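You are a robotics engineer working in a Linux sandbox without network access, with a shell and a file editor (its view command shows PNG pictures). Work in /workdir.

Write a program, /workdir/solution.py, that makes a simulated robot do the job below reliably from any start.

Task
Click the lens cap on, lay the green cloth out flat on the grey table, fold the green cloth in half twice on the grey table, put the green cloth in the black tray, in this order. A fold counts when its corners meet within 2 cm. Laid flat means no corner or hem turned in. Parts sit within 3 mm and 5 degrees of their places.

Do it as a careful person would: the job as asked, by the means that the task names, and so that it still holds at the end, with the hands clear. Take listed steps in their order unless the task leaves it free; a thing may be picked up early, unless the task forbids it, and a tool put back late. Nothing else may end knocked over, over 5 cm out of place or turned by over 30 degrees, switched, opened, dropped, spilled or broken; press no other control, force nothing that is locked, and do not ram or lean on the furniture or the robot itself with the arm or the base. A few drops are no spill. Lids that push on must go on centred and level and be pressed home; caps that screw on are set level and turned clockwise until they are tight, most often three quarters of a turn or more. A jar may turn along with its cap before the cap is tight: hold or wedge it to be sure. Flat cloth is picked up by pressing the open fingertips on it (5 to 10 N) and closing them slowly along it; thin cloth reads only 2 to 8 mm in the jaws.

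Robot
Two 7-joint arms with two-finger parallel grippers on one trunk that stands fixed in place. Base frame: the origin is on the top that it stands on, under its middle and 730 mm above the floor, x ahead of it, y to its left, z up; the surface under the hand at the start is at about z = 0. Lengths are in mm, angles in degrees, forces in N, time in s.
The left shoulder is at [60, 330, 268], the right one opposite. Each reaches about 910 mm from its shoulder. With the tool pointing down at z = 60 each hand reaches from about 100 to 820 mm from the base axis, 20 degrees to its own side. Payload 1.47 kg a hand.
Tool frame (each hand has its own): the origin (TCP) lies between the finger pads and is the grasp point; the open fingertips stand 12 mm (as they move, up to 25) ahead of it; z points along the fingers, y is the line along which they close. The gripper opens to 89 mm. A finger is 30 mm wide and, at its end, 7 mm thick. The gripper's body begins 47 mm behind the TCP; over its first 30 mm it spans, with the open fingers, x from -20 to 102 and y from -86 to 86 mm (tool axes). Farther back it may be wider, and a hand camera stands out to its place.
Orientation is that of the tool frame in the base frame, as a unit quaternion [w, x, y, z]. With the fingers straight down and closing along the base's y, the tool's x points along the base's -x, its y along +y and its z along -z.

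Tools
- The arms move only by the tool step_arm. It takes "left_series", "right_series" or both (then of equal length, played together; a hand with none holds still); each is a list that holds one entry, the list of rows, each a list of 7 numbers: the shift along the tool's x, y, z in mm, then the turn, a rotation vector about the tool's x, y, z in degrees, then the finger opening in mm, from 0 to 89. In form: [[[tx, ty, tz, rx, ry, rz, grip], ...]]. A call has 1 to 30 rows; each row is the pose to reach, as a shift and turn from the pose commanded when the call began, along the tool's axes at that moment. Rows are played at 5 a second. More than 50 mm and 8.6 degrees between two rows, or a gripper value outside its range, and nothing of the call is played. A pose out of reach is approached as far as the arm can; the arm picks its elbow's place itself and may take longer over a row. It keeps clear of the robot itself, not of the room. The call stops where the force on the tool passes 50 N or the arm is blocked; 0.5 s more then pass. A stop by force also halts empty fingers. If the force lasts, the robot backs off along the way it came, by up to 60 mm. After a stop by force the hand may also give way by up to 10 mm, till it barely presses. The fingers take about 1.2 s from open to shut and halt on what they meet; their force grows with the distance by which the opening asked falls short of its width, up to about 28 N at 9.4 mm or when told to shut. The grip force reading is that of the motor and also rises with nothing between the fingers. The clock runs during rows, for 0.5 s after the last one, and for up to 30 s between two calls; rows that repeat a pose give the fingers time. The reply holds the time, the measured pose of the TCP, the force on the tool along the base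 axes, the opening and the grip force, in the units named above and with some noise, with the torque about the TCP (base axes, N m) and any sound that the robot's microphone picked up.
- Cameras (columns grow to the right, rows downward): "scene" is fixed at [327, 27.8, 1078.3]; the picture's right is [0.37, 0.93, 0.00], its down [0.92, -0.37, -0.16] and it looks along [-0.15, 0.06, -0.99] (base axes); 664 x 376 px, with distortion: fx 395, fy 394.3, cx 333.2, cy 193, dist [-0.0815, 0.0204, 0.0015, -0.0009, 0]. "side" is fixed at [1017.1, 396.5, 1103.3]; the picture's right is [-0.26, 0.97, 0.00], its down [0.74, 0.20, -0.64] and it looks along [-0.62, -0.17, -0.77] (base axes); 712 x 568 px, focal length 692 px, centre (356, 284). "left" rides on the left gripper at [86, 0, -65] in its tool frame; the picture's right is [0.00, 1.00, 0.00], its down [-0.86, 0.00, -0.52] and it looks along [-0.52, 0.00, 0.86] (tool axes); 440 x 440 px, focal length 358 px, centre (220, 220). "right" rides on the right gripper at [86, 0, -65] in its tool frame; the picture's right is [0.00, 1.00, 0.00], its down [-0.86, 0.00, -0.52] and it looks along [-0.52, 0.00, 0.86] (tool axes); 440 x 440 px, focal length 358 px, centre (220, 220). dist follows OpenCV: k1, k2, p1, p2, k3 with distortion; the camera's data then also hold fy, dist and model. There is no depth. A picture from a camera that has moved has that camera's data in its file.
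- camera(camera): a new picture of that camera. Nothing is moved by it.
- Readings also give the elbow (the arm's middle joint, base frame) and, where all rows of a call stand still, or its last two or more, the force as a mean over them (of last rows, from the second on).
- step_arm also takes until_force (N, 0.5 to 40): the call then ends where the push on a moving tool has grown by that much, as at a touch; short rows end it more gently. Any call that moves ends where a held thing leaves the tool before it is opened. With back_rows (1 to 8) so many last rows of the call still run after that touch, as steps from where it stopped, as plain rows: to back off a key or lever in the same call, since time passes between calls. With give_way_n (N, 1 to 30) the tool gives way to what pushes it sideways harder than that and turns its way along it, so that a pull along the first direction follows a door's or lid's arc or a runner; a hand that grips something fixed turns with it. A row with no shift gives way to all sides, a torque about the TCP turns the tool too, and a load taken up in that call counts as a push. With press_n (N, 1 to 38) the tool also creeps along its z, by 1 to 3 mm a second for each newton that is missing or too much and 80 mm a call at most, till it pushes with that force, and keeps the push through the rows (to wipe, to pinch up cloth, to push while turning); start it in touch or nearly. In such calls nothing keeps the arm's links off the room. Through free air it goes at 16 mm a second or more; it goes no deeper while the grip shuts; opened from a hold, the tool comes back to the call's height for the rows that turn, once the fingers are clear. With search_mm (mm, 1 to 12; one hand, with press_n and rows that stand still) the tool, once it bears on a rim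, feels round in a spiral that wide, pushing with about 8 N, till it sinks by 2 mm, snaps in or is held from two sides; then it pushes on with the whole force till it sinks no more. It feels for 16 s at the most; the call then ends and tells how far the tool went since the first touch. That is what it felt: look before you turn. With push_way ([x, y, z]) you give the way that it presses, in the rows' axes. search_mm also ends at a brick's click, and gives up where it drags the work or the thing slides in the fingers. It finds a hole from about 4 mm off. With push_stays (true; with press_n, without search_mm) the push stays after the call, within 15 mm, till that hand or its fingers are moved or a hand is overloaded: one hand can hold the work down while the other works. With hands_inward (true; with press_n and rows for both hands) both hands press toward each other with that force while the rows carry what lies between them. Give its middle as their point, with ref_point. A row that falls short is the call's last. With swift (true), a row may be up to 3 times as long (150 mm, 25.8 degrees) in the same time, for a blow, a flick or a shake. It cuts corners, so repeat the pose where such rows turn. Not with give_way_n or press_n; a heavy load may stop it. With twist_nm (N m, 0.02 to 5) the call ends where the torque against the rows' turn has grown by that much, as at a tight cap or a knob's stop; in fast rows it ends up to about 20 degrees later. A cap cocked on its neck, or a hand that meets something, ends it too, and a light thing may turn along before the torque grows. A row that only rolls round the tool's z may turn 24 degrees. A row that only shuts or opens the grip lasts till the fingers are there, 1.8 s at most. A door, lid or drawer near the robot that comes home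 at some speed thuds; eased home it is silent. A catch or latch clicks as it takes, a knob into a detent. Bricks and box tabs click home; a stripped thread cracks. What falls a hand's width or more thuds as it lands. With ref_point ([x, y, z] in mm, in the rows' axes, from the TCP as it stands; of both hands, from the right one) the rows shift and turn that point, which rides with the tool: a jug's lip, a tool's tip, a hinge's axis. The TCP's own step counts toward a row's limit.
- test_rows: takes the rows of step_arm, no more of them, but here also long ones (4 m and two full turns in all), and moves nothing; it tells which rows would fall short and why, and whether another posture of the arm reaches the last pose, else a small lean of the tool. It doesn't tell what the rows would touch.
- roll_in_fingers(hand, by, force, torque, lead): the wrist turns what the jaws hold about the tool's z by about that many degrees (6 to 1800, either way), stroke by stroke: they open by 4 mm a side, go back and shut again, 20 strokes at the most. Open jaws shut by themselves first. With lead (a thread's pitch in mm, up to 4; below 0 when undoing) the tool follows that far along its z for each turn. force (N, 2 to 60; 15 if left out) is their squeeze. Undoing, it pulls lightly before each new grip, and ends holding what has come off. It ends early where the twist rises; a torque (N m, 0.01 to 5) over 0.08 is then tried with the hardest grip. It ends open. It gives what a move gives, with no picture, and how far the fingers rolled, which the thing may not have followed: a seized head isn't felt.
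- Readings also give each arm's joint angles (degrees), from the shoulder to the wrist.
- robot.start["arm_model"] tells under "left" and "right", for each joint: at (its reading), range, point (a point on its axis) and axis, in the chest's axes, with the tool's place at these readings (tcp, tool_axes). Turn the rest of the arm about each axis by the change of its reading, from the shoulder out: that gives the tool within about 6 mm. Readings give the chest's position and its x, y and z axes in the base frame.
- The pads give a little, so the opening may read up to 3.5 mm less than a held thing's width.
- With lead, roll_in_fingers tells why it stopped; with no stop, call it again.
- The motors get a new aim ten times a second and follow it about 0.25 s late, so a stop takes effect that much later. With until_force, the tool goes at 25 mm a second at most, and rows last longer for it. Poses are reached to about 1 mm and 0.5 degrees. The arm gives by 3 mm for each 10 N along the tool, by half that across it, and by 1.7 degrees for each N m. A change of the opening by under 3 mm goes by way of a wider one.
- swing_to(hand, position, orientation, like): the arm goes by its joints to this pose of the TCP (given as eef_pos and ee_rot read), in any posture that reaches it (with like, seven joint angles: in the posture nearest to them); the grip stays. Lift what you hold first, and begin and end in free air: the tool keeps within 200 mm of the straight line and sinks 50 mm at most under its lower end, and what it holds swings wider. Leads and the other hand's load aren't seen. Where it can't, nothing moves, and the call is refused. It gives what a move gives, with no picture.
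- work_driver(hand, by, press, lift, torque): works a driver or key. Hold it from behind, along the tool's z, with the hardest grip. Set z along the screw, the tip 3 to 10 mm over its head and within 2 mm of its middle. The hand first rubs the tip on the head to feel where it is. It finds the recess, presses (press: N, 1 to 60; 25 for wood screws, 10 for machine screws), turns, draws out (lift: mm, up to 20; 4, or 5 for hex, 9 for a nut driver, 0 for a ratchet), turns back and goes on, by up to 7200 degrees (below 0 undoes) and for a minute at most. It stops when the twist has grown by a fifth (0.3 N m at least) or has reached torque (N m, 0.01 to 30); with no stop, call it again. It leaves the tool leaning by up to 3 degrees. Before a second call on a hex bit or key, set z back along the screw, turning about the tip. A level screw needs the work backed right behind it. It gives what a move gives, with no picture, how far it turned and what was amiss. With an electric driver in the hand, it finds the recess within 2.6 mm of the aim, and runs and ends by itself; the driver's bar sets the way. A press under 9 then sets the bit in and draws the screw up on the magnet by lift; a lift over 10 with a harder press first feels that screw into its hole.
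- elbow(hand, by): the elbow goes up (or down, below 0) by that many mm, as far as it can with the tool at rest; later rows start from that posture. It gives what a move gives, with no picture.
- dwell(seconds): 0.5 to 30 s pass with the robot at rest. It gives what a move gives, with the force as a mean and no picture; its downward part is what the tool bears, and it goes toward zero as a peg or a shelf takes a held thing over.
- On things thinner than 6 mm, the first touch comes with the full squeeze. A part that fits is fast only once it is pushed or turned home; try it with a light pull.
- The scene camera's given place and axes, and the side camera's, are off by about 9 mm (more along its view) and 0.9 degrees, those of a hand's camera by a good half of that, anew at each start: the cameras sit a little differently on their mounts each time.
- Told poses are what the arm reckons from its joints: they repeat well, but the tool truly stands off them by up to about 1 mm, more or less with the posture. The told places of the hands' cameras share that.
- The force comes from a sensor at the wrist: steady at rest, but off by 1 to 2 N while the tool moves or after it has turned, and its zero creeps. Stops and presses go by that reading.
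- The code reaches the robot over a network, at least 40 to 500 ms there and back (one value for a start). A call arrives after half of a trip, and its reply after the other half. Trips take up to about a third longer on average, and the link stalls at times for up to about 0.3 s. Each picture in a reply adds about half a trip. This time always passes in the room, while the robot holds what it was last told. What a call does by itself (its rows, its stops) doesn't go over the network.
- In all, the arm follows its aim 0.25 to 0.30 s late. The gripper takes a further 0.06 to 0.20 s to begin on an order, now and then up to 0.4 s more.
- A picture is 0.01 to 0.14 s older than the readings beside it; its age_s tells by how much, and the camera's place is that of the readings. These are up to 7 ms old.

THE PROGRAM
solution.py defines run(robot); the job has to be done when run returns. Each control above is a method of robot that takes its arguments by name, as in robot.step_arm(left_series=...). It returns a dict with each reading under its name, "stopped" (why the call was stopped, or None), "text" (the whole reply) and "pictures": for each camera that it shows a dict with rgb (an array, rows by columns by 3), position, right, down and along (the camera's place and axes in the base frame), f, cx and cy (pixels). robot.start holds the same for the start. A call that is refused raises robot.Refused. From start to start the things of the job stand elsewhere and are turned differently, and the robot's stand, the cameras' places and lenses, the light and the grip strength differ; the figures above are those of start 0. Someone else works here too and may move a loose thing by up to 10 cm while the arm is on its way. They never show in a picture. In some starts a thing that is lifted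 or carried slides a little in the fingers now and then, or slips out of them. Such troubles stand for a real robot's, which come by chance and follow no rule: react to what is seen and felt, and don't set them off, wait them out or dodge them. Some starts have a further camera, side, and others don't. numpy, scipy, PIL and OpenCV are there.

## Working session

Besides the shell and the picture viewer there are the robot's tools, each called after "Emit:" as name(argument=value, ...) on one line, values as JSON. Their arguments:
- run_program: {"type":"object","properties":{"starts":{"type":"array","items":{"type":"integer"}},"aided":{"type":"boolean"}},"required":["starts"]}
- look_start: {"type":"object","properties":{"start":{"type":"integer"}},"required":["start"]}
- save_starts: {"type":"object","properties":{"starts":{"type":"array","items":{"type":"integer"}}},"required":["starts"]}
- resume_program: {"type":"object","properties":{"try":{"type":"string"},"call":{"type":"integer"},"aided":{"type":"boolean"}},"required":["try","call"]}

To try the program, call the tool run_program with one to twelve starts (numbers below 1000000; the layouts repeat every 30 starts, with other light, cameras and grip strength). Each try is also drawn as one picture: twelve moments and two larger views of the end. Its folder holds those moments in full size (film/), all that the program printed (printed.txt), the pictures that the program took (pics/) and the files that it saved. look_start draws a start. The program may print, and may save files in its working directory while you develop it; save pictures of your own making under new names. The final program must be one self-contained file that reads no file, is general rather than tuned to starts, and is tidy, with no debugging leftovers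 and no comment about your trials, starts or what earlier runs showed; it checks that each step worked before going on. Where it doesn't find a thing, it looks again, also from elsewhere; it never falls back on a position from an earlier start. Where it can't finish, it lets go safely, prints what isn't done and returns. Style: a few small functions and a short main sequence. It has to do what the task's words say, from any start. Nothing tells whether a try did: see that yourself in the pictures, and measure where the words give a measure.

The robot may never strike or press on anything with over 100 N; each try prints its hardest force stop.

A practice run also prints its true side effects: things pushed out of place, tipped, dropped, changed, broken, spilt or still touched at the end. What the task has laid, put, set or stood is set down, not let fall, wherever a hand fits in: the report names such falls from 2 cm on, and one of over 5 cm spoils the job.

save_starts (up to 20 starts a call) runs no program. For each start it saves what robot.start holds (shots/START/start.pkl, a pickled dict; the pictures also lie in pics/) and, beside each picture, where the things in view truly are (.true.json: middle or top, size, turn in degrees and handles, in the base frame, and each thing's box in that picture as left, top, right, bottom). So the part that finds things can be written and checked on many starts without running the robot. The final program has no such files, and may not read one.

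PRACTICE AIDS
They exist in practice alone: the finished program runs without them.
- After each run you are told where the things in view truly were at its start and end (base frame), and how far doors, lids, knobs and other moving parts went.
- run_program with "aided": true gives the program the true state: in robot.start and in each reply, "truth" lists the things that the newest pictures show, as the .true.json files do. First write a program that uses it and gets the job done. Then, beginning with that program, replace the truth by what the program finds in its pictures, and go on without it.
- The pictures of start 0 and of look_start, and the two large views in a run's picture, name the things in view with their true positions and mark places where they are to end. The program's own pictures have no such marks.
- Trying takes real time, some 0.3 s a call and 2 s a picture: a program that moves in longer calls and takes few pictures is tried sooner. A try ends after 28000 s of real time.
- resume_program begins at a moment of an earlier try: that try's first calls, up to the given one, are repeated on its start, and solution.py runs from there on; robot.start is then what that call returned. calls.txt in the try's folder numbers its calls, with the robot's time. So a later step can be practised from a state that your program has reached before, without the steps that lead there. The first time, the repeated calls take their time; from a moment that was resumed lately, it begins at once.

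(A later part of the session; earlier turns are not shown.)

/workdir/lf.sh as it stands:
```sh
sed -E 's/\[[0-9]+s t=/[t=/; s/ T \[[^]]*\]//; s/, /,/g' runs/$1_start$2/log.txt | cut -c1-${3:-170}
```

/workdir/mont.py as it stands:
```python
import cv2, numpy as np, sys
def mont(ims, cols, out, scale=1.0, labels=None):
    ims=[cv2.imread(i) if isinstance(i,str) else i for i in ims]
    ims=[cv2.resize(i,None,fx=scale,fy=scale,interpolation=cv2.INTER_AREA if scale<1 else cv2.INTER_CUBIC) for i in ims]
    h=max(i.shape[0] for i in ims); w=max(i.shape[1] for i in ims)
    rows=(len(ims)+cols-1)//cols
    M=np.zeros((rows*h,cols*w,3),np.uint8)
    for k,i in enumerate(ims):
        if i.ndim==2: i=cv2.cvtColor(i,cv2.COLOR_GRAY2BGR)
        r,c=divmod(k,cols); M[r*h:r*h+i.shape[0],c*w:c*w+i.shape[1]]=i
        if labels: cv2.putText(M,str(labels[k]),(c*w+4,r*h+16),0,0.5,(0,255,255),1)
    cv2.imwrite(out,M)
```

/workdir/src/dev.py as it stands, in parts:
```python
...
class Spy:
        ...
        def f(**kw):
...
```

View /workdir/v/a.png

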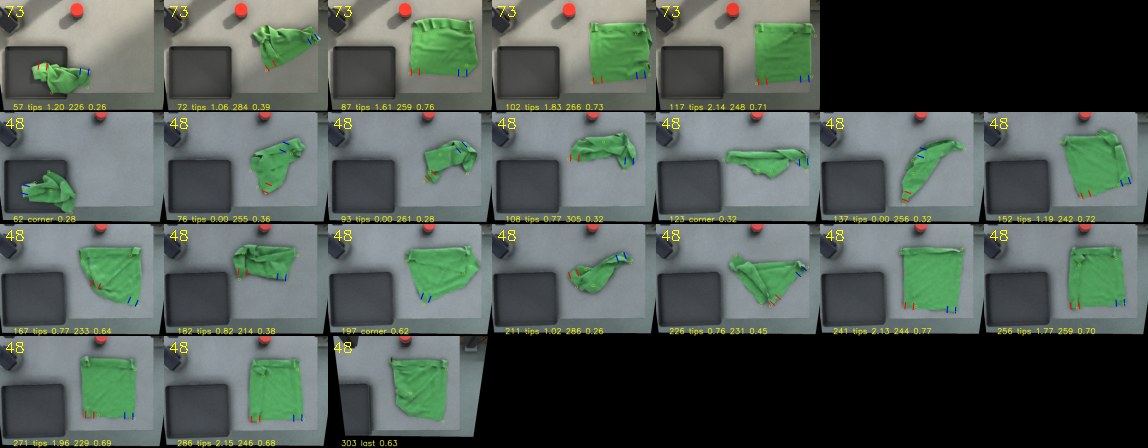

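```bash
cd /workdir && cat md.py; python3 - <<'E'
from mont import *
fs=['runs/034_start73/d087.jpg','runs/034_start73/d102.jpg','runs/034_start73/d117.jpg']+[f'runs/034_start48/d{n}.jpg' for n in (152,167,197,241,256,271,286)]
mont([cv2.imread(f)[60:480,330:760] for f in fs],5,'v/a.png',0.9,[f[9:] for f in fs])
E
grep -E "^CLOTH|span" runs/034_start48/log.txt | cut -c1-170; grep -E "^CLOTH|span" runs/034_start73/log.txt | cut -c1-170
```

```text
import sys,glob,os
from mont import *
# md.py run scale starts [cols] : debug top views, one row per start
run=sys.argv[1]; sc=float(sys.argv[2])
st=sys.argv[3].split(',') if sys.argv[3]!='all' else sorted((d.split('start')[1] for d in glob.glob(f'runs/{run}_*')),key=int)
rows=[sorted(glob.glob(f'runs/{run}_start{s}/d*.jpg')) for s in st]
cols=int(sys.argv[4]) if len(sys.argv)>4 else max(map(len,rows))
ims=[];lab=[]
for s,fs in zip(st,rows):
    n=-(-len(fs)//cols)*cols
    for i in range(n):
        if i<len(fs):
            im=cv2.imread(fs[i]); im=cv2.resize(im,(456,312),interpolation=cv2.INTER_AREA); ims.append(im); lab.append(s)
        else: ims.append(np.zeros((312,456,3),np.uint8)); lab.append('')
mont(ims,cols,'v/a.png',sc,lab)
CLOTH 62 t=93 corner sp 0.28 | ([[110, -214, 5], [184, -252, 5], [277, -354, -2], [173, -163, 5]], 0.26, 57.0) 
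CLOTH 76 t=131 tips 0.00 255 sp 0.36 | ([[537, -81, 32], [348, -160, 2], [380, -235, 2], [374, -94, 31]], 0.35, 36.0) 
CLOTH 93 t=170 tips 0.00 261 sp 0.28 | ([[594, -173, 1], [419, -168, 26], [392, -210, 4], [469, -84, 26]], 0.28, 38.0) 
# span 167 216 gaps 3.2 2.5
CLOTH 108 t=206 tips 0.77 305 sp 0.32 | ([[559, -161, 1], [378, -18, 21], [301, -106, 1], [465, -27, 1]], 0.31, 33.0) 
# span 226 348 gaps 4.0 2.5
CLOTH 123 t=243 corner sp 0.32 | ([[645, -160, 1], [421, -159, 16], [261, -112, 1], [481, -161, 1]], 0.33, 30.0) 
CLOTH 137 t=276 tips 0.00 256 sp 0.32 | ([[618, -59, 2], [378, -173, 4], [334, -315, 4], [376, -113, 1]], 0.33, 40.0) 
# span 188 243 gaps 2.5 4.0
CLOTH 152 t=313 tips 1.19 242 sp 0.72 | ([[572, -226, 7], [475, 7, 3], [299, -28, 4], [397, -290, 13]], 0.69, 24.0) 
# span 168 217 gaps 2.5 2.9
CLOTH 167 t=350 tips 0.77 233 sp 0.64 | ([[551, -33, 20], [586, -269, 1], [358, -110, 8], [330, -58, 8]], 0.62, 33.0) 
# span 164 177 gaps 2.9 3.6
CLOTH 182 t=385 tips 0.82 214 sp 0.38 | ([[460, -129, 4], [567, -34, 1], [317, -25, 16], [297, -143, 10]], 0.37, 40.0) 
# span 160 254 gaps 2.5 9.4
CLOTH 197 t=423 corner sp 0.62 | ([[574, -116, 17], [609, -83, 2], [390, -258, 5], [309, -60, 11]], 0.6, 32.0) 
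CLOTH 211 t=454 tips 1.02 286 sp 0.26 | ([[383, -98, 18], [416, -173, 1], [590, -67, 26], [340, -179, 17]], 0.25, 43.0) 
# span 208 311 gaps 2.2 8.6
CLOTH 226 t=490 tips 0.76 231 sp 0.45 | ([[317, -31, 6], [433, -262, 9], [648, -88, 11], [477, -267, 22]], 0.45, 36.0) 
# span 160 200 gaps 1.4 2.5
CLOTH 241 t=528 tips 2.13 244 sp 0.77 | ([[393, -269, 1], [577, -298, 7], [605, -5, 20], [321, -24, 27]], 0.74, 27.0) 
# span 170 175 gaps 2.9 2.5
CLOTH 256 t=563 tips 1.77 259 sp 0.70 | ([[390, -76, 14], [559, -48, 8], [599, -260, 15], [380, -278, 18]], 0.68, 29.0) 
# span 184 189 gaps 2.5 3.2
CLOTH 271 t=599 tips 1.96 229 sp 0.69 | ([[402, -253, 1], [569, -269, 1], [573, -42, 8], [356, -21, 40]], 0.66, 45.0) 
# span 160 176 gaps 2.5 2.5
CLOTH 286 t=634 tips 2.15 246 sp 0.68 | ([[407, -72, 20], [566, -41, 3], [593, -272, 7], [385, -284, 4]], 0.66, 25.0) 
# span 170 246 gaps 2.9 7.9
CLOTH 303 t=675 last sp 0.63 | ([[430, -154, 1], [582, -284, 1], [598, -41, 8], [354, -9, 32]], 0.61, 35.0) 
CLOTH 57 t=79 tips 1.20 226 sp 0.26 | ([[153, -190, 5], [231, -222, 5], [351, -303, 1], [185, -328, 5]], 0.25, 60.0) 
# span 168 220 gaps 2.4 6.4
CLOTH 72 t=113 tips 1.06 284 sp 0.39 | ([[401, -30, 2], [419, -223, 1], [651, -93, 15], [469, -156, 8]], 0.4, 43.0) 
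# span 205 216 gaps 3.6 2.4
CLOTH 87 t=142 tips 1.61 259 sp 0.76 | ([[322, -236, 2], [373, -49, 2], [593, -45, 23], [587, -199, 1]], 0.75, 23.0) 
# span 193 202 gaps 2.4 2.4
CLOTH 102 t=174 tips 1.83 266 sp 0.73 | ([[398, -40, 3], [407, -280, 1], [672, -244, 5], [613, -54, 18]], 0.73, 31.0) 
# span 175 189 gaps 2.4 2.8
CLOTH 117 t=206 tips 2.14 248 sp 0.71 | ([[411, -285, 1], [411, -45, 3], [684, -65, -29], [666, -255, -63]], 0.73, 16.0) 
# span 169 175 gaps 2.4 2.4
```

View /workdir/v/a.png

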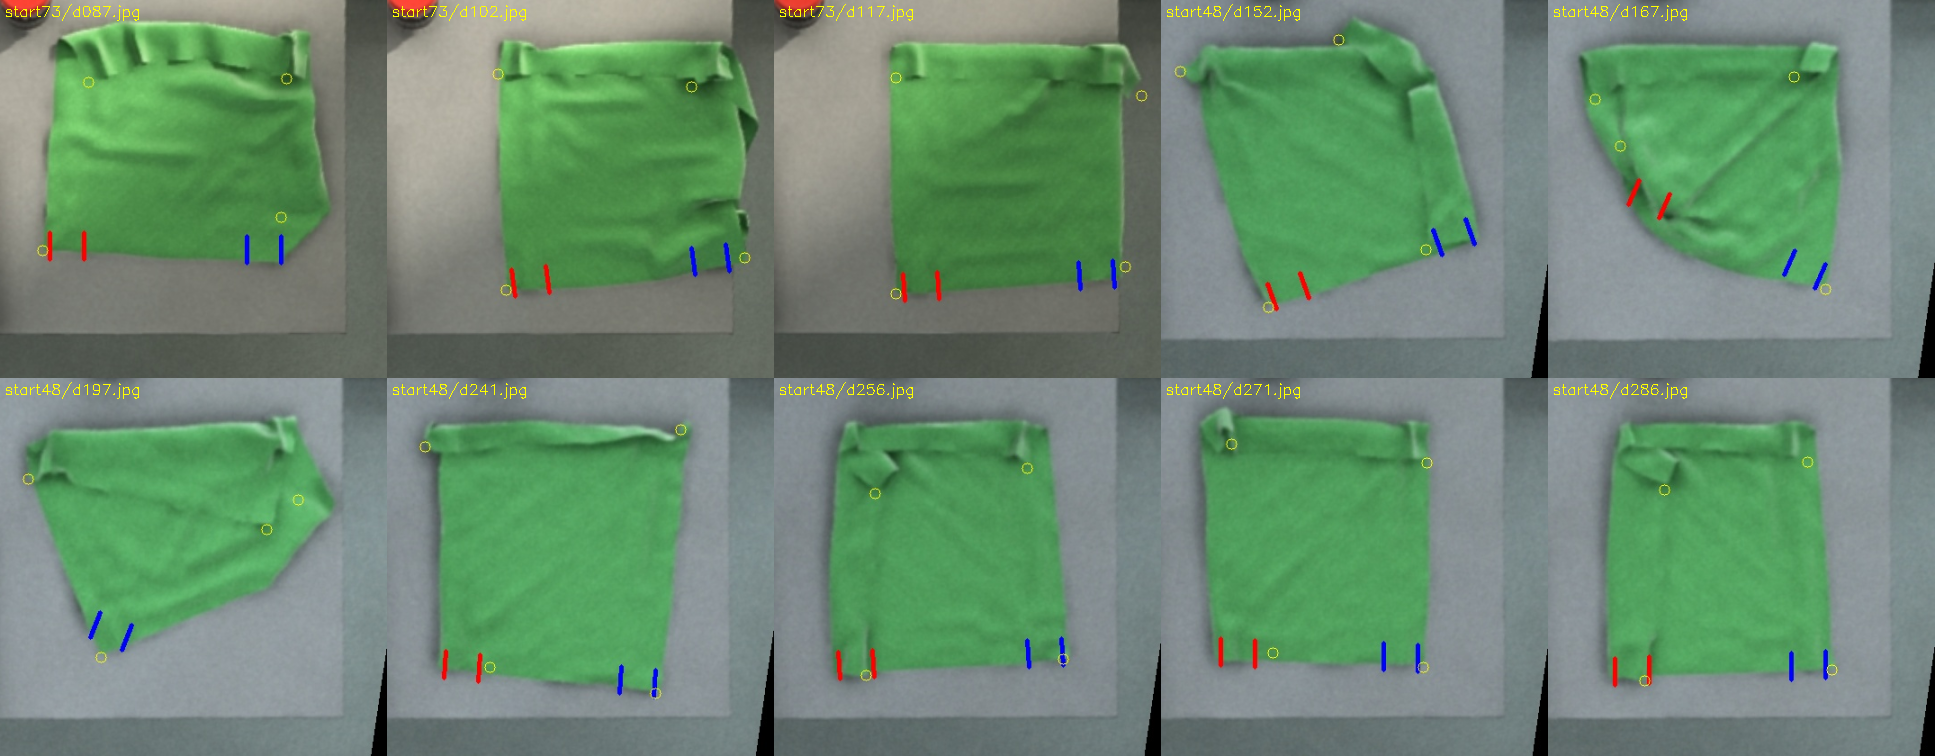

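```bash
cd /workdir && bash lf.sh 034 63 250 | grep -v "^# arrived" | sed -n '/^CLOTH 219/,/^CLOTH 284/p' | cut -c1-190 | grep -vE "cam |right.*hand': 'right|^# tray" | head -90
```

```text
CLOTH 219 t=393 fold2 sp 0.26 | ([[310,-30,10],[315,-33,2],[313,-34,1],[310,-37,12]],0.27,17.0) [2,7,10,10,12,12]
# rect [155,158,158,158] 3 3
220 [t=394.8] left [329.3,-114.3,570.7] F [-0.6,-0.1,0.2] gap 88.7 0.1 q [35,-31,-1,92,3,100,-11] E [258,294,547] {'hand': 'left'}
# edge [[-86.9,316.0],[-84.2,158.2]] 89.0
222 [t=398.4] left [373.6,-94.6,134.2] F [-0.5,0.1,-0.2] gap 80.3 0.1 q [42,-26,-16,158,-9,48,-56] E [287,277,553] 
223 [t=399.8] left [375.3,-94.9,36.5] F [-0.4,-0.1,0.2] gap 80.3 0.1 q [44,-7,-19,163,-6,24,-59] E [294,179,565] 
224 [t=401.5] left [375.7,-95.1,22.8] F [-0.3,-0.3,0.1] gap 80.3 0.1 q [44,-4,-19,163,-4,20,-61] E [293,161,564] {'press_n': 7}
225 [t=406.1] left [382.8,-284.8,-3.0] F [-0.4,1.4,7.4] gap 87.1 3.2 q [51,28,-18,124,18,30,21] E [273,9,503] {'press_n': 14.0}
226 [t=407.4] left [383.8,-289.2,54.5] F [0.6,-2.8,3.5] gap 80.3 0.6 q [53,20,-21,124,12,36,25] E [274,43,526] 
226  >> stopped in row 3 (left hand): the held thing left the tool; the commanded pose is now the measured one
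227 [t=408.6] left [383.2,-284.6,145.2] F [0.7,-0.6,0.0] gap 80.3 0.1 q [54,9,-23,121,5,50,30] E [280,93,549] 
228 [t=410.4] left [429.6,-113.6,451.0] F [0.1,0.1,0.3] gap 80.3 0.0 q [37,-38,-15,118,-2,81,-22] E [269,333,530] {'hand': 'left'}
CLOTH 229 t=410 fold-edge sp 0.23 | ([[305,-333,11],[309,-329,2],[309,-332,1],[328,-342,10]],0.24,32.0) [3,11,11,23,24,25]
# edge [[-93.2,-10.5],[64.5,-13.9]] 1.2
230 [t=413.2] left [369.5,-293.2,132.9] F [-0.4,-0.2,0.1] gap 80.3 0.0 q [34,11,0,120,0,50,33] E [297,85,545] 
231 [t=414.7] left [369.6,-293.4,36.8] F [-0.0,-0.6,-0.1] gap 80.3 0.1 q [33,22,1,123,0,35,33] E [308,36,520] 
232 [t=416.3] left [369.4,-292.7,22.2] F [-0.0,-0.3,0.0] gap 80.3 0.5 q [33,24,1,124,0,33,33] E [308,28,515] {'press_n': 7}
233 [t=417.4] left [383.5,-285.5,18.4] F [-2.1,-1.2,11.8] gap 82.8 4.7 q [32,23,0,125,1,30,32] E [314,31,516] {'press_n': 14.0}
234 [t=418.5] left [385.0,-284.2,67.0] F [0.6,-0.6,0.8] gap 77.5 0.1 q [32,17,0,125,0,37,33] E [306,60,534] 
234  >> stopped in row 3 (left hand): the held thing left the tool; the commanded pose is now the measured one
235 [t=420.1] left [383.9,-282.1,146.7] F [0.3,-0.3,-0.1] gap 79.7 0.0 q [32,8,1,122,0,50,33] E [297,101,551] 
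236 [t=422.0] left [429.9,-114.3,451.2] F [-0.1,-1.1,-0.1] gap 79.7 0.0 q [36,-38,-15,118,-2,82,-22] E [267,331,531] {'hand': 'left'}
CLOTH 237 t=422 fold-edge sp 0.24 | ([[315,-336,11],[317,-332,3],[319,-334,1],[339,-342,11]],0.25,28.0) [3,9,11,24,25,25]
# edge [[-84.8,3.7],[72.8,-5.5]] 3.3
238 [t=424.8] left [379.8,-280.9,133.4] F [-0.4,0.1,0.1] gap 79.7 0.0 q [32,10,0,122,0,49,29] E [297,93,548] 
239 [t=426.2] left [381.2,-281.2,36.8] F [0.1,-0.5,0.1] gap 79.7 0.0 q [35,20,-2,126,1,34,28] E [305,42,524] 
240 [t=427.9] left [380.9,-281.2,22.1] F [-0.1,-0.3,0.3] gap 79.7 0.1 q [35,22,-2,126,2,32,28] E [306,33,519] {'press_n': 7}
241 [t=428.7] left [383.7,-283.9,19.4] F [-0.5,0.5,6.9] gap 80.9 2.7 q [35,23,-3,125,2,31,32] E [306,30,517] {'press_n': 14.0}
242 [t=430.0] left [384.3,-282.6,146.2] F [0.4,-0.4,-0.4] gap 79.7 0.1 q [36,8,-4,121,0,50,34] E [294,98,550] 
243 [t=432.1] left [429.3,-113.8,450.4] F [0.1,-0.4,-0.1] gap 79.7 0.1 q [37,-38,-15,118,-2,82,-21] E [271,331,530] {'hand': 'left'}
CLOTH 244 t=432 fold-edge sp 0.25 | ([[320,-343,11],[323,-339,3],[325,-342,0],[344,-347,10]],0.25,31.0) [5,9,12,22,24,24]
# edge [[-81.5,0.3],[76.2,-4.8]] 1.8
245 [t=436.3] left [468.3,-335.0,46.1] F [0.3,-0.4,-0.5] gap 87.7 0.0 q [29,57,-7,59,6,93,70] E [359,-71,382] 
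245 [t=436.3] right [332.8,-332.8,44.3] F [-0.4,-1.1,-0.5] gap 87.7 0.0 q [10,26,23,124,48,30,-53] E [-40,-359,511] 
246 [t=437.7] left [467.2,-306.1,-1.8] F [0.1,-0.1,0.2] gap 87.7 0.0 q [29,55,-8,73,6,82,68] E [357,-66,395] 
246 [t=437.7] right [332.3,-306.4,-2.5] F [-0.3,-1.0,0.0] gap 88.0 0.4 q [11,33,25,123,51,22,-57] E [-13,-368,488] 
PEEK 247 under ([[319,-343,11],[322,-338,3],[323,-342,0],[342,-346,11]],0.25,29.0) max 23
248 [t=443.4] left [467.1,-342.8,29.2] F [-0.1,0.1,0.0] gap 9.9 23.7 q [29,61,-7,56,6,93,70] E [360,-78,364] 
248 [t=443.4] right [333.7,-342.5,30.8] F [-0.3,0.3,4.8] gap 4.3 23.6 q [9,28,22,122,47,29,-54] E [-32,-367,503] 
PEEK 249 clamped ([[322,-339,28],[326,-337,21],[328,-339,22],[347,-342,32]],0.23,37.0) max 25
# gaps 9.9 4.3 F [-0.  0.  0.] [-0.  0.  5.]
252 [t=446.3] left [467.0,-371.6,29.1] F [-0.1,0.0,0.0] gap 36.3 0.1 q [27,79,-6,22,6,108,73] E [373,-90,273] 
252 [t=446.3] right [331.4,-373.8,26.0] F [-0.3,-1.0,-0.5] gap 35.3 0.1 q [7,30,21,120,45,32,-55] E [-32,-378,498] 
252  >> left hand out of reach,approached as far as the arm can: row 8 (row 8: the arm is stretched; short by 4.0 mm and 0.0 degrees)
# Trying again: the hem is not flat in the fingers
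253 [t=447.7] left [465.4,-368.3,78.5] F [-0.1,-0.1,-1.1] gap 36.3 0.1 q [26,72,-2,28,2,110,73] E [372,-88,311] 
253 [t=447.7] right [331.2,-373.2,108.4] F [-0.3,-1.0,-0.4] gap 35.3 0.1 q [6,19,20,120,41,41,-47] E [-70,-350,530] 
253  >> left hand out of reach,approached as far as the arm can: row 2 (row 2: the arm is stretched; short by 31.0 mm and 0.0 degrees)
254 [t=448.5] left [465.8,-366.6,101.6] F [0.1,0.1,-0.3] gap 36.3 0.1 q [26,72,-1,24,2,114,74] E [373,-87,311] 
254 [t=448.5] right [331.1,-374.0,129.1] F [-0.4,-1.1,-0.5] gap 35.3 0.1 q [6,16,19,120,40,44,-45] E [-79,-343,536] 
254  >> left hand out of reach,approached as far as the arm can: row 1 (row 1: the arm is stretched; short by 12.0 mm and 0.0 degrees)
255 [t=449.3] left [464.9,-365.5,114.5] F [0.1,-0.1,0.0] gap 36.3 0.1 q [26,71,-1,24,2,115,74] E [372,-86,316] 
255 [t=449.3] right [330.9,-373.6,140.0] F [-0.3,-1.0,-0.5] gap 35.3 0.1 q [6,15,19,120,40,45,-44] E [-83,-339,538] 
255  >> left hand out of reach,approached as far as the arm can: row 1 (row 1: the arm is stretched; short by 12.0 mm and 0.0 degrees)
257 [t=454.0] left [429.7,-113.8,450.5] F [0.2,-0.2,-0.2] gap 36.3 0.2 q [36,-38,-15,118,-2,81,-22] E [269,332,530] {'hand': 'left'}
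258 [t=455.6] left [429.8,-114.0,450.6] F [-0.0,-0.3,-0.2] gap 88.7 0.0 q [36,-38,-15,118,-2,81,-22] E [268,332,530] 
CLOTH 259 t=456 fold-edge sp 0.24 | ([[317,-355,0],[320,-349,-3],[322,-349,-9],[337,-357,0]],0.25,20.0) [6,7,12,19,19,20]
# edge [[-79.5,-2.1],[73.6,-10.2]] 3.0
260 [t=459.1] left [383.5,-289.3,133.5] F [0.1,-0.0,0.0] gap 80.0 0.1 q [33,11,-1,120,0,50,29] E [299,86,546] 
261 [t=460.5] left [383.7,-290.1,37.3] F [-0.1,0.0,0.0] gap 80.0 0.1 q [35,22,-3,124,2,35,28] E [305,37,521] 
262 [t=462.2] left [383.7,-290.3,22.5] F [-0.1,-0.5,0.0] gap 80.0 0.0 q [35,24,-3,124,2,32,28] E [307,28,515] {'press_n': 7}
263 [t=463.0] left [383.5,-284.8,19.6] F [0.1,-1.3,4.4] gap 80.9 1.7 q [35,23,-3,125,3,32,32] E [306,29,516] {'press_n': 14.0}
264 [t=464.3] left [383.3,-283.3,146.7] F [0.1,0.2,-0.3] gap 80.0 0.1 q [36,9,-4,121,1,51,33] E [294,98,550] 
265 [t=466.2] left [429.6,-113.8,450.5] F [0.1,-0.6,-0.3] gap 80.0 0.1 q [37,-38,-15,118,-3,81,-22] E [271,333,530] {'hand': 'left'}
CLOTH 266 t=466 fold-edge sp 0.25 | ([[320,-354,5],[322,-348,0],[323,-349,-5],[340,-356,5]],0.26,21.0) [5,8,12,20,20,21]
# edge [[-76.9,-1.2],[76.4,-2.3]] 0.4
267 [t=470.4] left [468.0,-331.6,44.4] F [0.1,0.1,-0.7] gap 88.7 0.0 q [29,57,-7,61,6,92,70] E [359,-69,385] 
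267 [t=470.4] right [336.8,-332.0,44.7] F [-0.0,-1.0,-0.7] gap 87.7 0.1 q [9,26,23,123,46,29,-52] E [-38,-360,509] 
268 [t=471.8] left [468.6,-306.4,-0.9] F [-0.2,-0.2,-0.2] gap 88.7 0.1 q [29,55,-7,73,5,83,68] E [357,-66,395] 
268 [t=471.8] right [336.0,-305.9,-1.8] F [-0.1,-1.0,-0.3] gap 87.7 0.2 q [10,33,26,123,50,22,-56] E [-13,-370,487] 
PEEK 269 under ([[318,-352,6],[321,-346,1],[322,-348,-5],[337,-354,6]],0.26,20.0) max 20
270 [t=477.4] left [468.5,-342.2,27.9] F [-0.1,-0.1,0.3] gap 8.1 7.7 q [29,61,-7,55,5,93,70] E [360,-78,363] 
270 [t=477.4] right [336.0,-342.7,28.2] F [-0.2,-0.5,1.4] gap 6.8 4.7 q [8,29,23,122,46,29,-54] E [-30,-370,500] 
PEEK 271 clamped ([[324,-342,32],[326,-342,25],[327,-343,24],[344,-344,35]],0.24,35.0) max 21
# gaps 8.1 6.8 F [-0. -0.  0.] [-0. -0.  1.]
274 [t=481.0] left [467.8,-213.9,198.3] F [-0.1,-0.1,-0.4] gap 7.8 6.9 q [24,1,-9,120,10,64,55] E [304,139,560] 
274 [t=481.0] right [337.4,-213.7,197.4] F [-0.4,-0.1,-0.3] gap 4.3 24.2 q [40,3,13,125,-5,34,12] E [-124,-270,558] 
275 [t=484.1] left [226.1,-157.7,198.8] F [0.1,-0.1,-0.3] gap 7.8 6.7 q [39,-21,8,143,15,59,82] E [263,247,560] 
275 [t=484.1] right [92.6,-157.3,198.6] F [-0.4,-0.1,0.0] gap 4.3 24.1 q [55,-47,18,164,7,46,21] E [-371,-292,504] 
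PEEK 276 hung ([[79,-156,202],[82,-157,195],[83,-158,196],[100,-156,204]],0.07,208.0) max 21
# gaps 7.8 4.3
277 [t=488.4] left [223.6,-278.9,37.3] F [-0.0,-0.4,-0.1] gap 7.1 6.9 q [40,24,8,118,10,48,85] E [284,23,514] 
277 [t=488.4] right [93.6,-275.9,38.5] F [-0.8,0.9,7.7] gap 4.7 24.1 q [82,-18,-44,180,14,-4,-20] E [-215,-340,558] 
PEEK 278 laid ([[81,-275,42],[83,-276,34],[85,-277,35],[101,-275,44]],0.22,44.0) max 21
279 [t=490.8] left [222.6,-302.9,82.0] F [0.1,0.1,-0.4] gap 29.4 0.0 q [40,23,8,111,9,56,87] E [283,28,517] 
279 [t=490.8] right [91.7,-300.0,81.0] F [-0.6,-0.6,-0.5] gap 30.1 0.0 q [52,-32,-23,179,5,16,-17] E [-302,-310,542] 
280 [t=491.9] left [222.5,-302.9,150.0] F [0.1,0.2,-0.6] gap 29.4 0.1 q [39,17,8,108,9,66,88] E [282,55,533] 
280 [t=491.9] right [91.6,-299.8,149.8] F [-0.2,-0.5,-0.2] gap 30.1 0.0 q [44,-48,-14,174,4,37,-12] E [-376,-284,501] 
282 [t=496.3] left [329.7,-113.3,570.7] F [0.1,-0.2,-0.4] gap 29.4 0.0 q [35,-31,-2,92,3,100,-11] E [260,293,547] {'hand': 'left'}
283 [t=498.2] left [329.7,-113.7,570.5] F [-0.1,-0.3,-0.1] gap 88.7 0.1 q [35,-30,-2,92,3,100,-11] E [260,293,547] 
```

```bash
cd /workdir && for r in 031_start4{2,3,4,5,6,7,9} 031_start5{0,2} 034_start5{4,5,6,7,9} 034_start6{0,3} 034_start{7,8}2; do echo $r; sed -n '/^CLOTH.* fold2/,/PEEK.*under/p' runs/$r/log.txt | grep -E "^# edge|^CLOTH" | sed -E 's/^CLOTH.* ([0-9]+)\]$/<\1>/; s/# edge//; s/, /,/g' | tr '\n' ' '; echo; done
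```

```text
031_start42
<17>  [[-88.3,317.6],[-78.5,160.7]] 86.4 <18>  [[-81.6,-1.8],[75.6,-5.6]] 1.4 <18>  [[-80.3,0.4],[76.9,-1.7]] 0.8 
031_start43
<10>  [[-83.6,323.9],[-76.7,169.1]] 87.4 <15>  [[-74.4,-1.3],[80.5,1.9]] -1.2 
031_start44
<20>  [[-84.0,336.0],[-92.0,183.6]] 93.0 <24>  [[-76.8,-1.0],[75.8,-3.3]] 0.9 
031_start45
<17>  [[-86.4,324.5],[-79.1,167.1]] 87.3 <20>  [[-77.3,-1.9],[80.3,0.2]] -0.8 
031_start46
<10>  [[-87.7,322.6],[-84.6,176.7]] 88.8 <20>  [[-72.9,-1.8],[73.0,0.0]] -0.7 
031_start47
<10>  [[-79.9,336.1],[-88.6,178.0]] 93.1 <19>  [[-96.3,13.0],[59.0,-17.8]] 11.2 <19>  [[-74.2,-4.8],[83.9,4.2]] -3.2 <18>  [[-80.9,2.6],[77.4,-1.2]] 1.4 
031_start49
<12>  [[-86.1,326.1],[-80.4,168.7]] 87.9 <12>  [[-83.9,5.6],[73.2,-6.1]] 4.3 <11>  [[-73.8,-4.1],[83.6,4.1]] -3.0 <11>  [[-83.3,3.5],[74.0,-5.1]] 3.1 <10>  [[-75.2,-3.3],[82.3,0.6]] -1.4 
031_start50
<22>  [[-80.7,334.8],[-82.9,178.4]] 90.8 <22>  [[-83.2,5.2],[73.0,-3.4]] 3.2 <24>  [[-76.8,-2.5],[79.6,-0.8]] -0.6 
031_start52
<10>  [[-81.6,320.9],[-71.4,167.0]] 86.2 <12>  [[-74.8,2.5],[79.4,-1.6]] 1.5 
034_start54
<11>  [[-67.8,312.1],[-61.0,155.3]] 87.5 <12>  [[-77.5,-25.0],[78.3,-6.0]] -6.9 <12>  [[-82.7,5.8],[74.0,-4.0]] 3.6 <13>  [[-82.5,5.3],[74.2,-3.2]] 3.1 <13>  [[-81.3,3.3],[75.5,-3.1]] 2.4 
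034_start55
<12>  [[-89.7,311.9],[-82.2,155.1]] 87.3 <13>  [[-98.4,-9.9],[58.3,-18.7]] 3.2 <13>  [[-81.2,-2.3],[75.7,-4.4]] 0.8 <12>  [[-79.5,-0.2],[77.5,-3.0]] 1.0 
034_start56
<17>  [[-76.0,311.8],[-76.0,154.7]] 90.0 <14>  [[-97.0,-12.5],[59.7,-24.2]] 4.3 <10>  [[-79.1,-5.7],[77.9,-3.6]] -0.8 <10>  [[-80.1,0.3],[76.9,0.1]] 0.1 
034_start57
<18>  [[-75.0,331.0],[-80.4,170.8]] 91.9 <24>  [[-90.7,-15.8],[69.6,-17.4]] 0.6 <19>  [[-81.0,0.5],[79.3,-1.5]] 0.7 
034_start59
<14>  [[-55.2,310.6],[-47.7,155.2]] 87.2 <20>  [[-92.3,-20.8],[63.2,-19.8]] -0.4 <17>  [[-83.1,-3.9],[72.4,-7.3]] 1.3 <17>  [[-77.5,-1.3],[78.0,-1.4]] 0.0 
034_start60
<12>  [[-57.8,329.3],[-66.0,173.8]] 93.0 <18>  [[-96.6,-10.2],[59.0,-18.3]] 3.0 <18>  [[-78.3,-2.8],[77.4,-0.7]] -0.8 
034_start63
<12>  [[-86.9,316.0],[-84.2,158.2]] 89.0 <25>  [[-93.2,-10.5],[64.5,-13.9]] 1.2 <25>  [[-84.8,3.7],[72.8,-5.5]] 3.3 <24>  [[-81.5,0.3],[76.2,-4.8]] 1.8 
034_start72
<13>  [[-83.3,324.3],[-89.9,168.4]] 92.4 <16>  [[-88.6,-21.4],[67.4,-20.3]] -0.4 <13>  [[-82.0,-6.1],[74.1,-6.7]] 0.2 <13>  [[-79.5,-3.0],[76.5,-2.7]] -0.1 
034_start82
<7>  [[-73.8,308.9],[-69.5,154.6]] 88.4 <11>  [[-90.4,-15.3],[63.9,-17.1]] 0.7 <8>  [[-78.0,-6.7],[76.3,-4.5]] -0.8 <8>  [[-78.7,-1.3],[75.6,-2.5]] 0.4 
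```

```bash
cd /workdir && for s in 54 55 56 57 59 60 63 72 82; do echo == $s; sed -n '/^CLOTH.* fold2/,$p' runs/034_start$s/log.txt | grep -E "^# gaps|^# rect|^CLOTH.*tray" | sed -E 's/^CLOTH.*\| //; s/ F .*//; s/, /,/g' | tr '\n' ' '; echo; done; for s in 57 82; do sed -n '/^CLOTH.* fold1/,$p' runs/034_start$s/log.txt | grep -E "^PEEK|^CLOTH" | cut -c1-160; done; python3 - <<'E'
from mont import *
import glob
ims=[];lab=[]
for s in (54,55,56,57,59,60,63,72,82):
    f=sorted(glob.glob(f'runs/034_start{s}/d*.jpg'))[-1]; im=cv2.imread(f)[220:480,60:320]; ims.append(cv2.resize(im,(440,440),interpolation=cv2.INTER_CUBIC)); lab.append(str(s))
for s in (57,82,60):
    for f in sorted(glob.glob(f'runs/034_start{s}/c*.png'))[-2:]: ims.append(cv2.imread(f)); lab.append(f[14:])
mont(ims,5,'v/a.png',0.8,lab)
E
```

```text
== 54
# rect [157,158,158,159] 3 2 # gaps 3.6 0.0 # gaps 2.4 4.3 # gaps 2.4 4.3 ([[77,-312,8],[76,-310,5],[73,-312,18],[72,-313,14]],0.26,26.0) [4,4,8,10,11,13] # rect [155,158,162,164] 9 6 
== 55
# rect [157,158,159,160] 5 4 # gaps 4.9 0.0 # gaps 6.7 4.3 # gaps 6.7 4.3 ([[79,-287,5],[82,-291,5],[78,-295,10],[76,-293,8]],0.25,28.0) [3,5,7,7,8,9] # rect [149,157,160,167] 7 5 
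== 56
# rect [154,156,157,158] 4 2 # gaps 4.8 4.4 # gaps 4.8 4.4 ([[76,-303,12],[76,-301,15],[81,-302,19],[78,-302,10]],0.26,27.0) [3,4,5,6,9,9] # rect [159,163,163,166] 6 4 
== 57
# rect [156,156,160,160] 4 3 # gaps 3.1 4.1 # gaps 2.9 3.6 ([[95,-303,22],[99,-287,7],[84,-291,13],[91,-277,14]],0.26,34.0) [15,16,17,19,22,27] # rect [139,162,168,176] 10 10 
== 59
# rect [156,158,158,161] 6 4 # gaps 6.1 6.5 # gaps 5.5 4.4 ([[89,-305,15],[84,-299,5],[84,-299,7],[81,-301,12]],0.25,26.0) [2,6,8,9,11,13] # rect [154,159,163,163] 6 5 
== 60
# rect [156,158,160,161] 7 5 # gaps 4.8 6.0 # gaps 4.8 4.0 ([[78,-298,5],[77,-296,7],[79,-303,11],[88,-308,12]],0.26,27.0) [3,8,8,10,16,17] # rect [160,161,161,169] 6 4 
== 63
# rect [155,158,158,158] 3 3 # gaps 9.9 4.3 # gaps 8.1 6.8 # gaps 7.8 4.3 ([[75,-303,21],[78,-299,15],[80,-302,13],[92,-304,23]],0.24,32.0) [4,8,9,16,17,17] # rect [157,158,162,164] 8 5 
== 72
# rect [156,156,157,158] 5 4 # gaps 3.9 6.0 # gaps 3.9 5.2 ([[68,-301,10],[78,-306,12],[72,-300,5],[81,-305,15]],0.26,32.0) [4,6,11,11,14,14] # rect [158,161,166,167] 7 5 
== 82
# rect [154,154,158,158] 5 3 # gaps 12.8 4.5 # gaps 9.0 7.7 # gaps 8.3 6.7 ([[83,-307,10],[78,-305,8],[77,-305,5],[89,-318,5]],0.23,33.0) [3,6,8,13,17,18] # rect [132,151,161,167] 9 8 
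CLOTH 232 t=428 fold1 sp 0.51 | ([[612, -37, 1], [607, -45, 4], [303, -33, 17], [301, -37, 8]], 0.51, 17.0) [10, 10, 305, 306, 309, 311]
CLOTH 241 t=449 fold-edge sp 0.50 | ([[325, -40, 1], [331, -44, 4], [321, -349, 1], [327, -349, -4]], 0.5, 13.0) [8, 8, 305, 305, 309, 309]
PEEK 244 under ([[325, -40, 1], [331, -44, 4], [321, -349, 1], [327, -349, -4]], 0.5, 13.0) max 309
PEEK 246 clamped ([[322, -45, 1], [329, -49, 4], [325, -344, 30], [332, -344, 28]], 0.49, 30.0) max 300
PEEK 250 down ([[322, -42, 1], [329, -45, 3], [326, -57, 35], [332, -58, 36]], 0.25, 36.0) max 40
CLOTH 258 t=478 fold2 sp 0.26 | ([[320, -28, 1], [329, -30, 2], [325, -16, 13], [328, -21, 15]], 0.27, 16.0) [6, 9, 16, 18, 18, 18]
CLOTH 268 t=496 fold-edge sp 0.22 | ([[339, -346, -12], [341, -342, -3], [327, -352, 4], [331, -339, 10]], 0.23, 34.0) [10, 15, 17, 19, 21, 24]
CLOTH 276 t=507 fold-edge sp 0.22 | ([[348, -337, 0], [353, -329, 3], [337, -335, 8], [341, -324, 12]], 0.23, 36.0) [10, 12, 14, 16, 18, 19]
PEEK 279 under ([[348, -337, 0], [353, -329, 3], [337, -335, 8], [341, -324, 11]], 0.23, 35.0) max 18
PEEK 281 clamped ([[351, -336, 16], [355, -332, 8], [339, -339, 18], [342, -332, 10]], 0.22, 37.0) max 20
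PEEK 286 hung ([[107, -158, 184], [112, -158, 173], [95, -158, 187], [98, -157, 176]], 0.08, 206.0) max 22
PEEK 288 laid ([[108, -276, 24], [112, -275, 14], [96, -277, 27], [99, -274, 17]], 0.24, 44.0) max 21
CLOTH 294 t=540 tray sp 0.27 | ([[95, -303, 22], [99, -287, 7], [84, -291, 13], [91, -277, 14]], 0.26, 34.0) [15, 16, 17, 19, 22, 27]
CLOTH 193 t=390 fold1 sp 0.50 | ([[332, -32, 4], [339, -33, 9], [648, -40, 10], [641, -39, 1]], 0.5, 12.0) [9, 11, 302, 309, 309, 316]
CLOTH 202 t=411 fold-edge sp 0.50 | ([[331, -349, -11], [330, -344, 3], [325, -35, 9], [324, -41, 1]], 0.5, 11.0) [10, 15, 303, 308, 309, 315]
PEEK 205 under ([[331, -349, -11], [330, -344, 3], [325, -35, 9], [324, -41, 1]], 0.5, 11.0) max 315
PEEK 207 clamped ([[334, -344, 28], [334, -342, 27], [327, -39, 9], [327, -45, 1]], 0.49, 28.0) max 306
PEEK 211 down ([[329, -59, 35], [330, -57, 31], [327, -35, 7], [327, -40, 1]], 0.26, 35.0) max 39
CLOTH 219 t=443 fold2 sp 0.25 | ([[325, -37, 8], [327, -36, 5], [326, -35, 3], [326, -39, 1]], 0.26, 19.0) [2, 4, 4, 5, 5, 7]
CLOTH 229 t=461 fold-edge sp 0.22 | ([[307, -351, -13], [308, -347, -14], [306, -347, -17], [312, -344, -20]], 0.24, 17.0) [4, 4, 6, 7, 8, 11]
CLOTH 237 t=474 fold-edge sp 0.24 | ([[318, -346, 1], [317, -344, 0], [317, -345, -2], [322, -344, -6]], 0.25, 18.0) [2, 2, 3, 6, 8, 8]
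CLOTH 244 t=486 fold-edge sp 0.25 | ([[317, -342, 4], [318, -339, 3], [316, -340, 1], [322, -340, -2]], 0.26, 18.0) [3, 3, 4, 6, 7, 8]
PEEK 247 under ([[317, -343, 3], [317, -341, 2], [316, -342, 0], [322, -342, -3]], 0.25, 17.0) max 8
PEEK 249 clamped ([[324, -342, 31], [323, -340, 24], [322, -340, 23], [328, -341, 22]], 0.23, 35.0) max 10
CLOTH 259 t=511 fold-edge sp 0.23 | ([[320, -352, -6], [318, -349, -7], [317, -349, -9], [323, -347, -14]], 0.25, 18.0) [2, 4, 5, 8, 9, 10]
PEEK 262 under ([[319, -343, -19], [317, -341, -18], [316, -340, -20], [322, -337, -23]], 0.22, 18.0) max 8
PEEK 264 clamped ([[323, -342, 20], [322, -340, 17], [321, -337, 12], [329, -334, -11]], 0.21, 32.0) max 33
PEEK 269 hung ([[81, -161, 190], [79, -161, 186], [78, -161, 179], [85, -167, 158]], 0.07, 203.0) max 33
PEEK 271 laid ([[81, -281, 29], [80, -281, 25], [78, -279, 19], [86, -288, 5]], 0.2, 42.0) max 25
CLOTH 277 t=546 tray sp 0.24 | ([[83, -307, 10], [78, -305, 8], [77, -305, 5], [89, -318, 5]], 0.23, 33.0) [3, 6, 8, 13, 17, 18]
```

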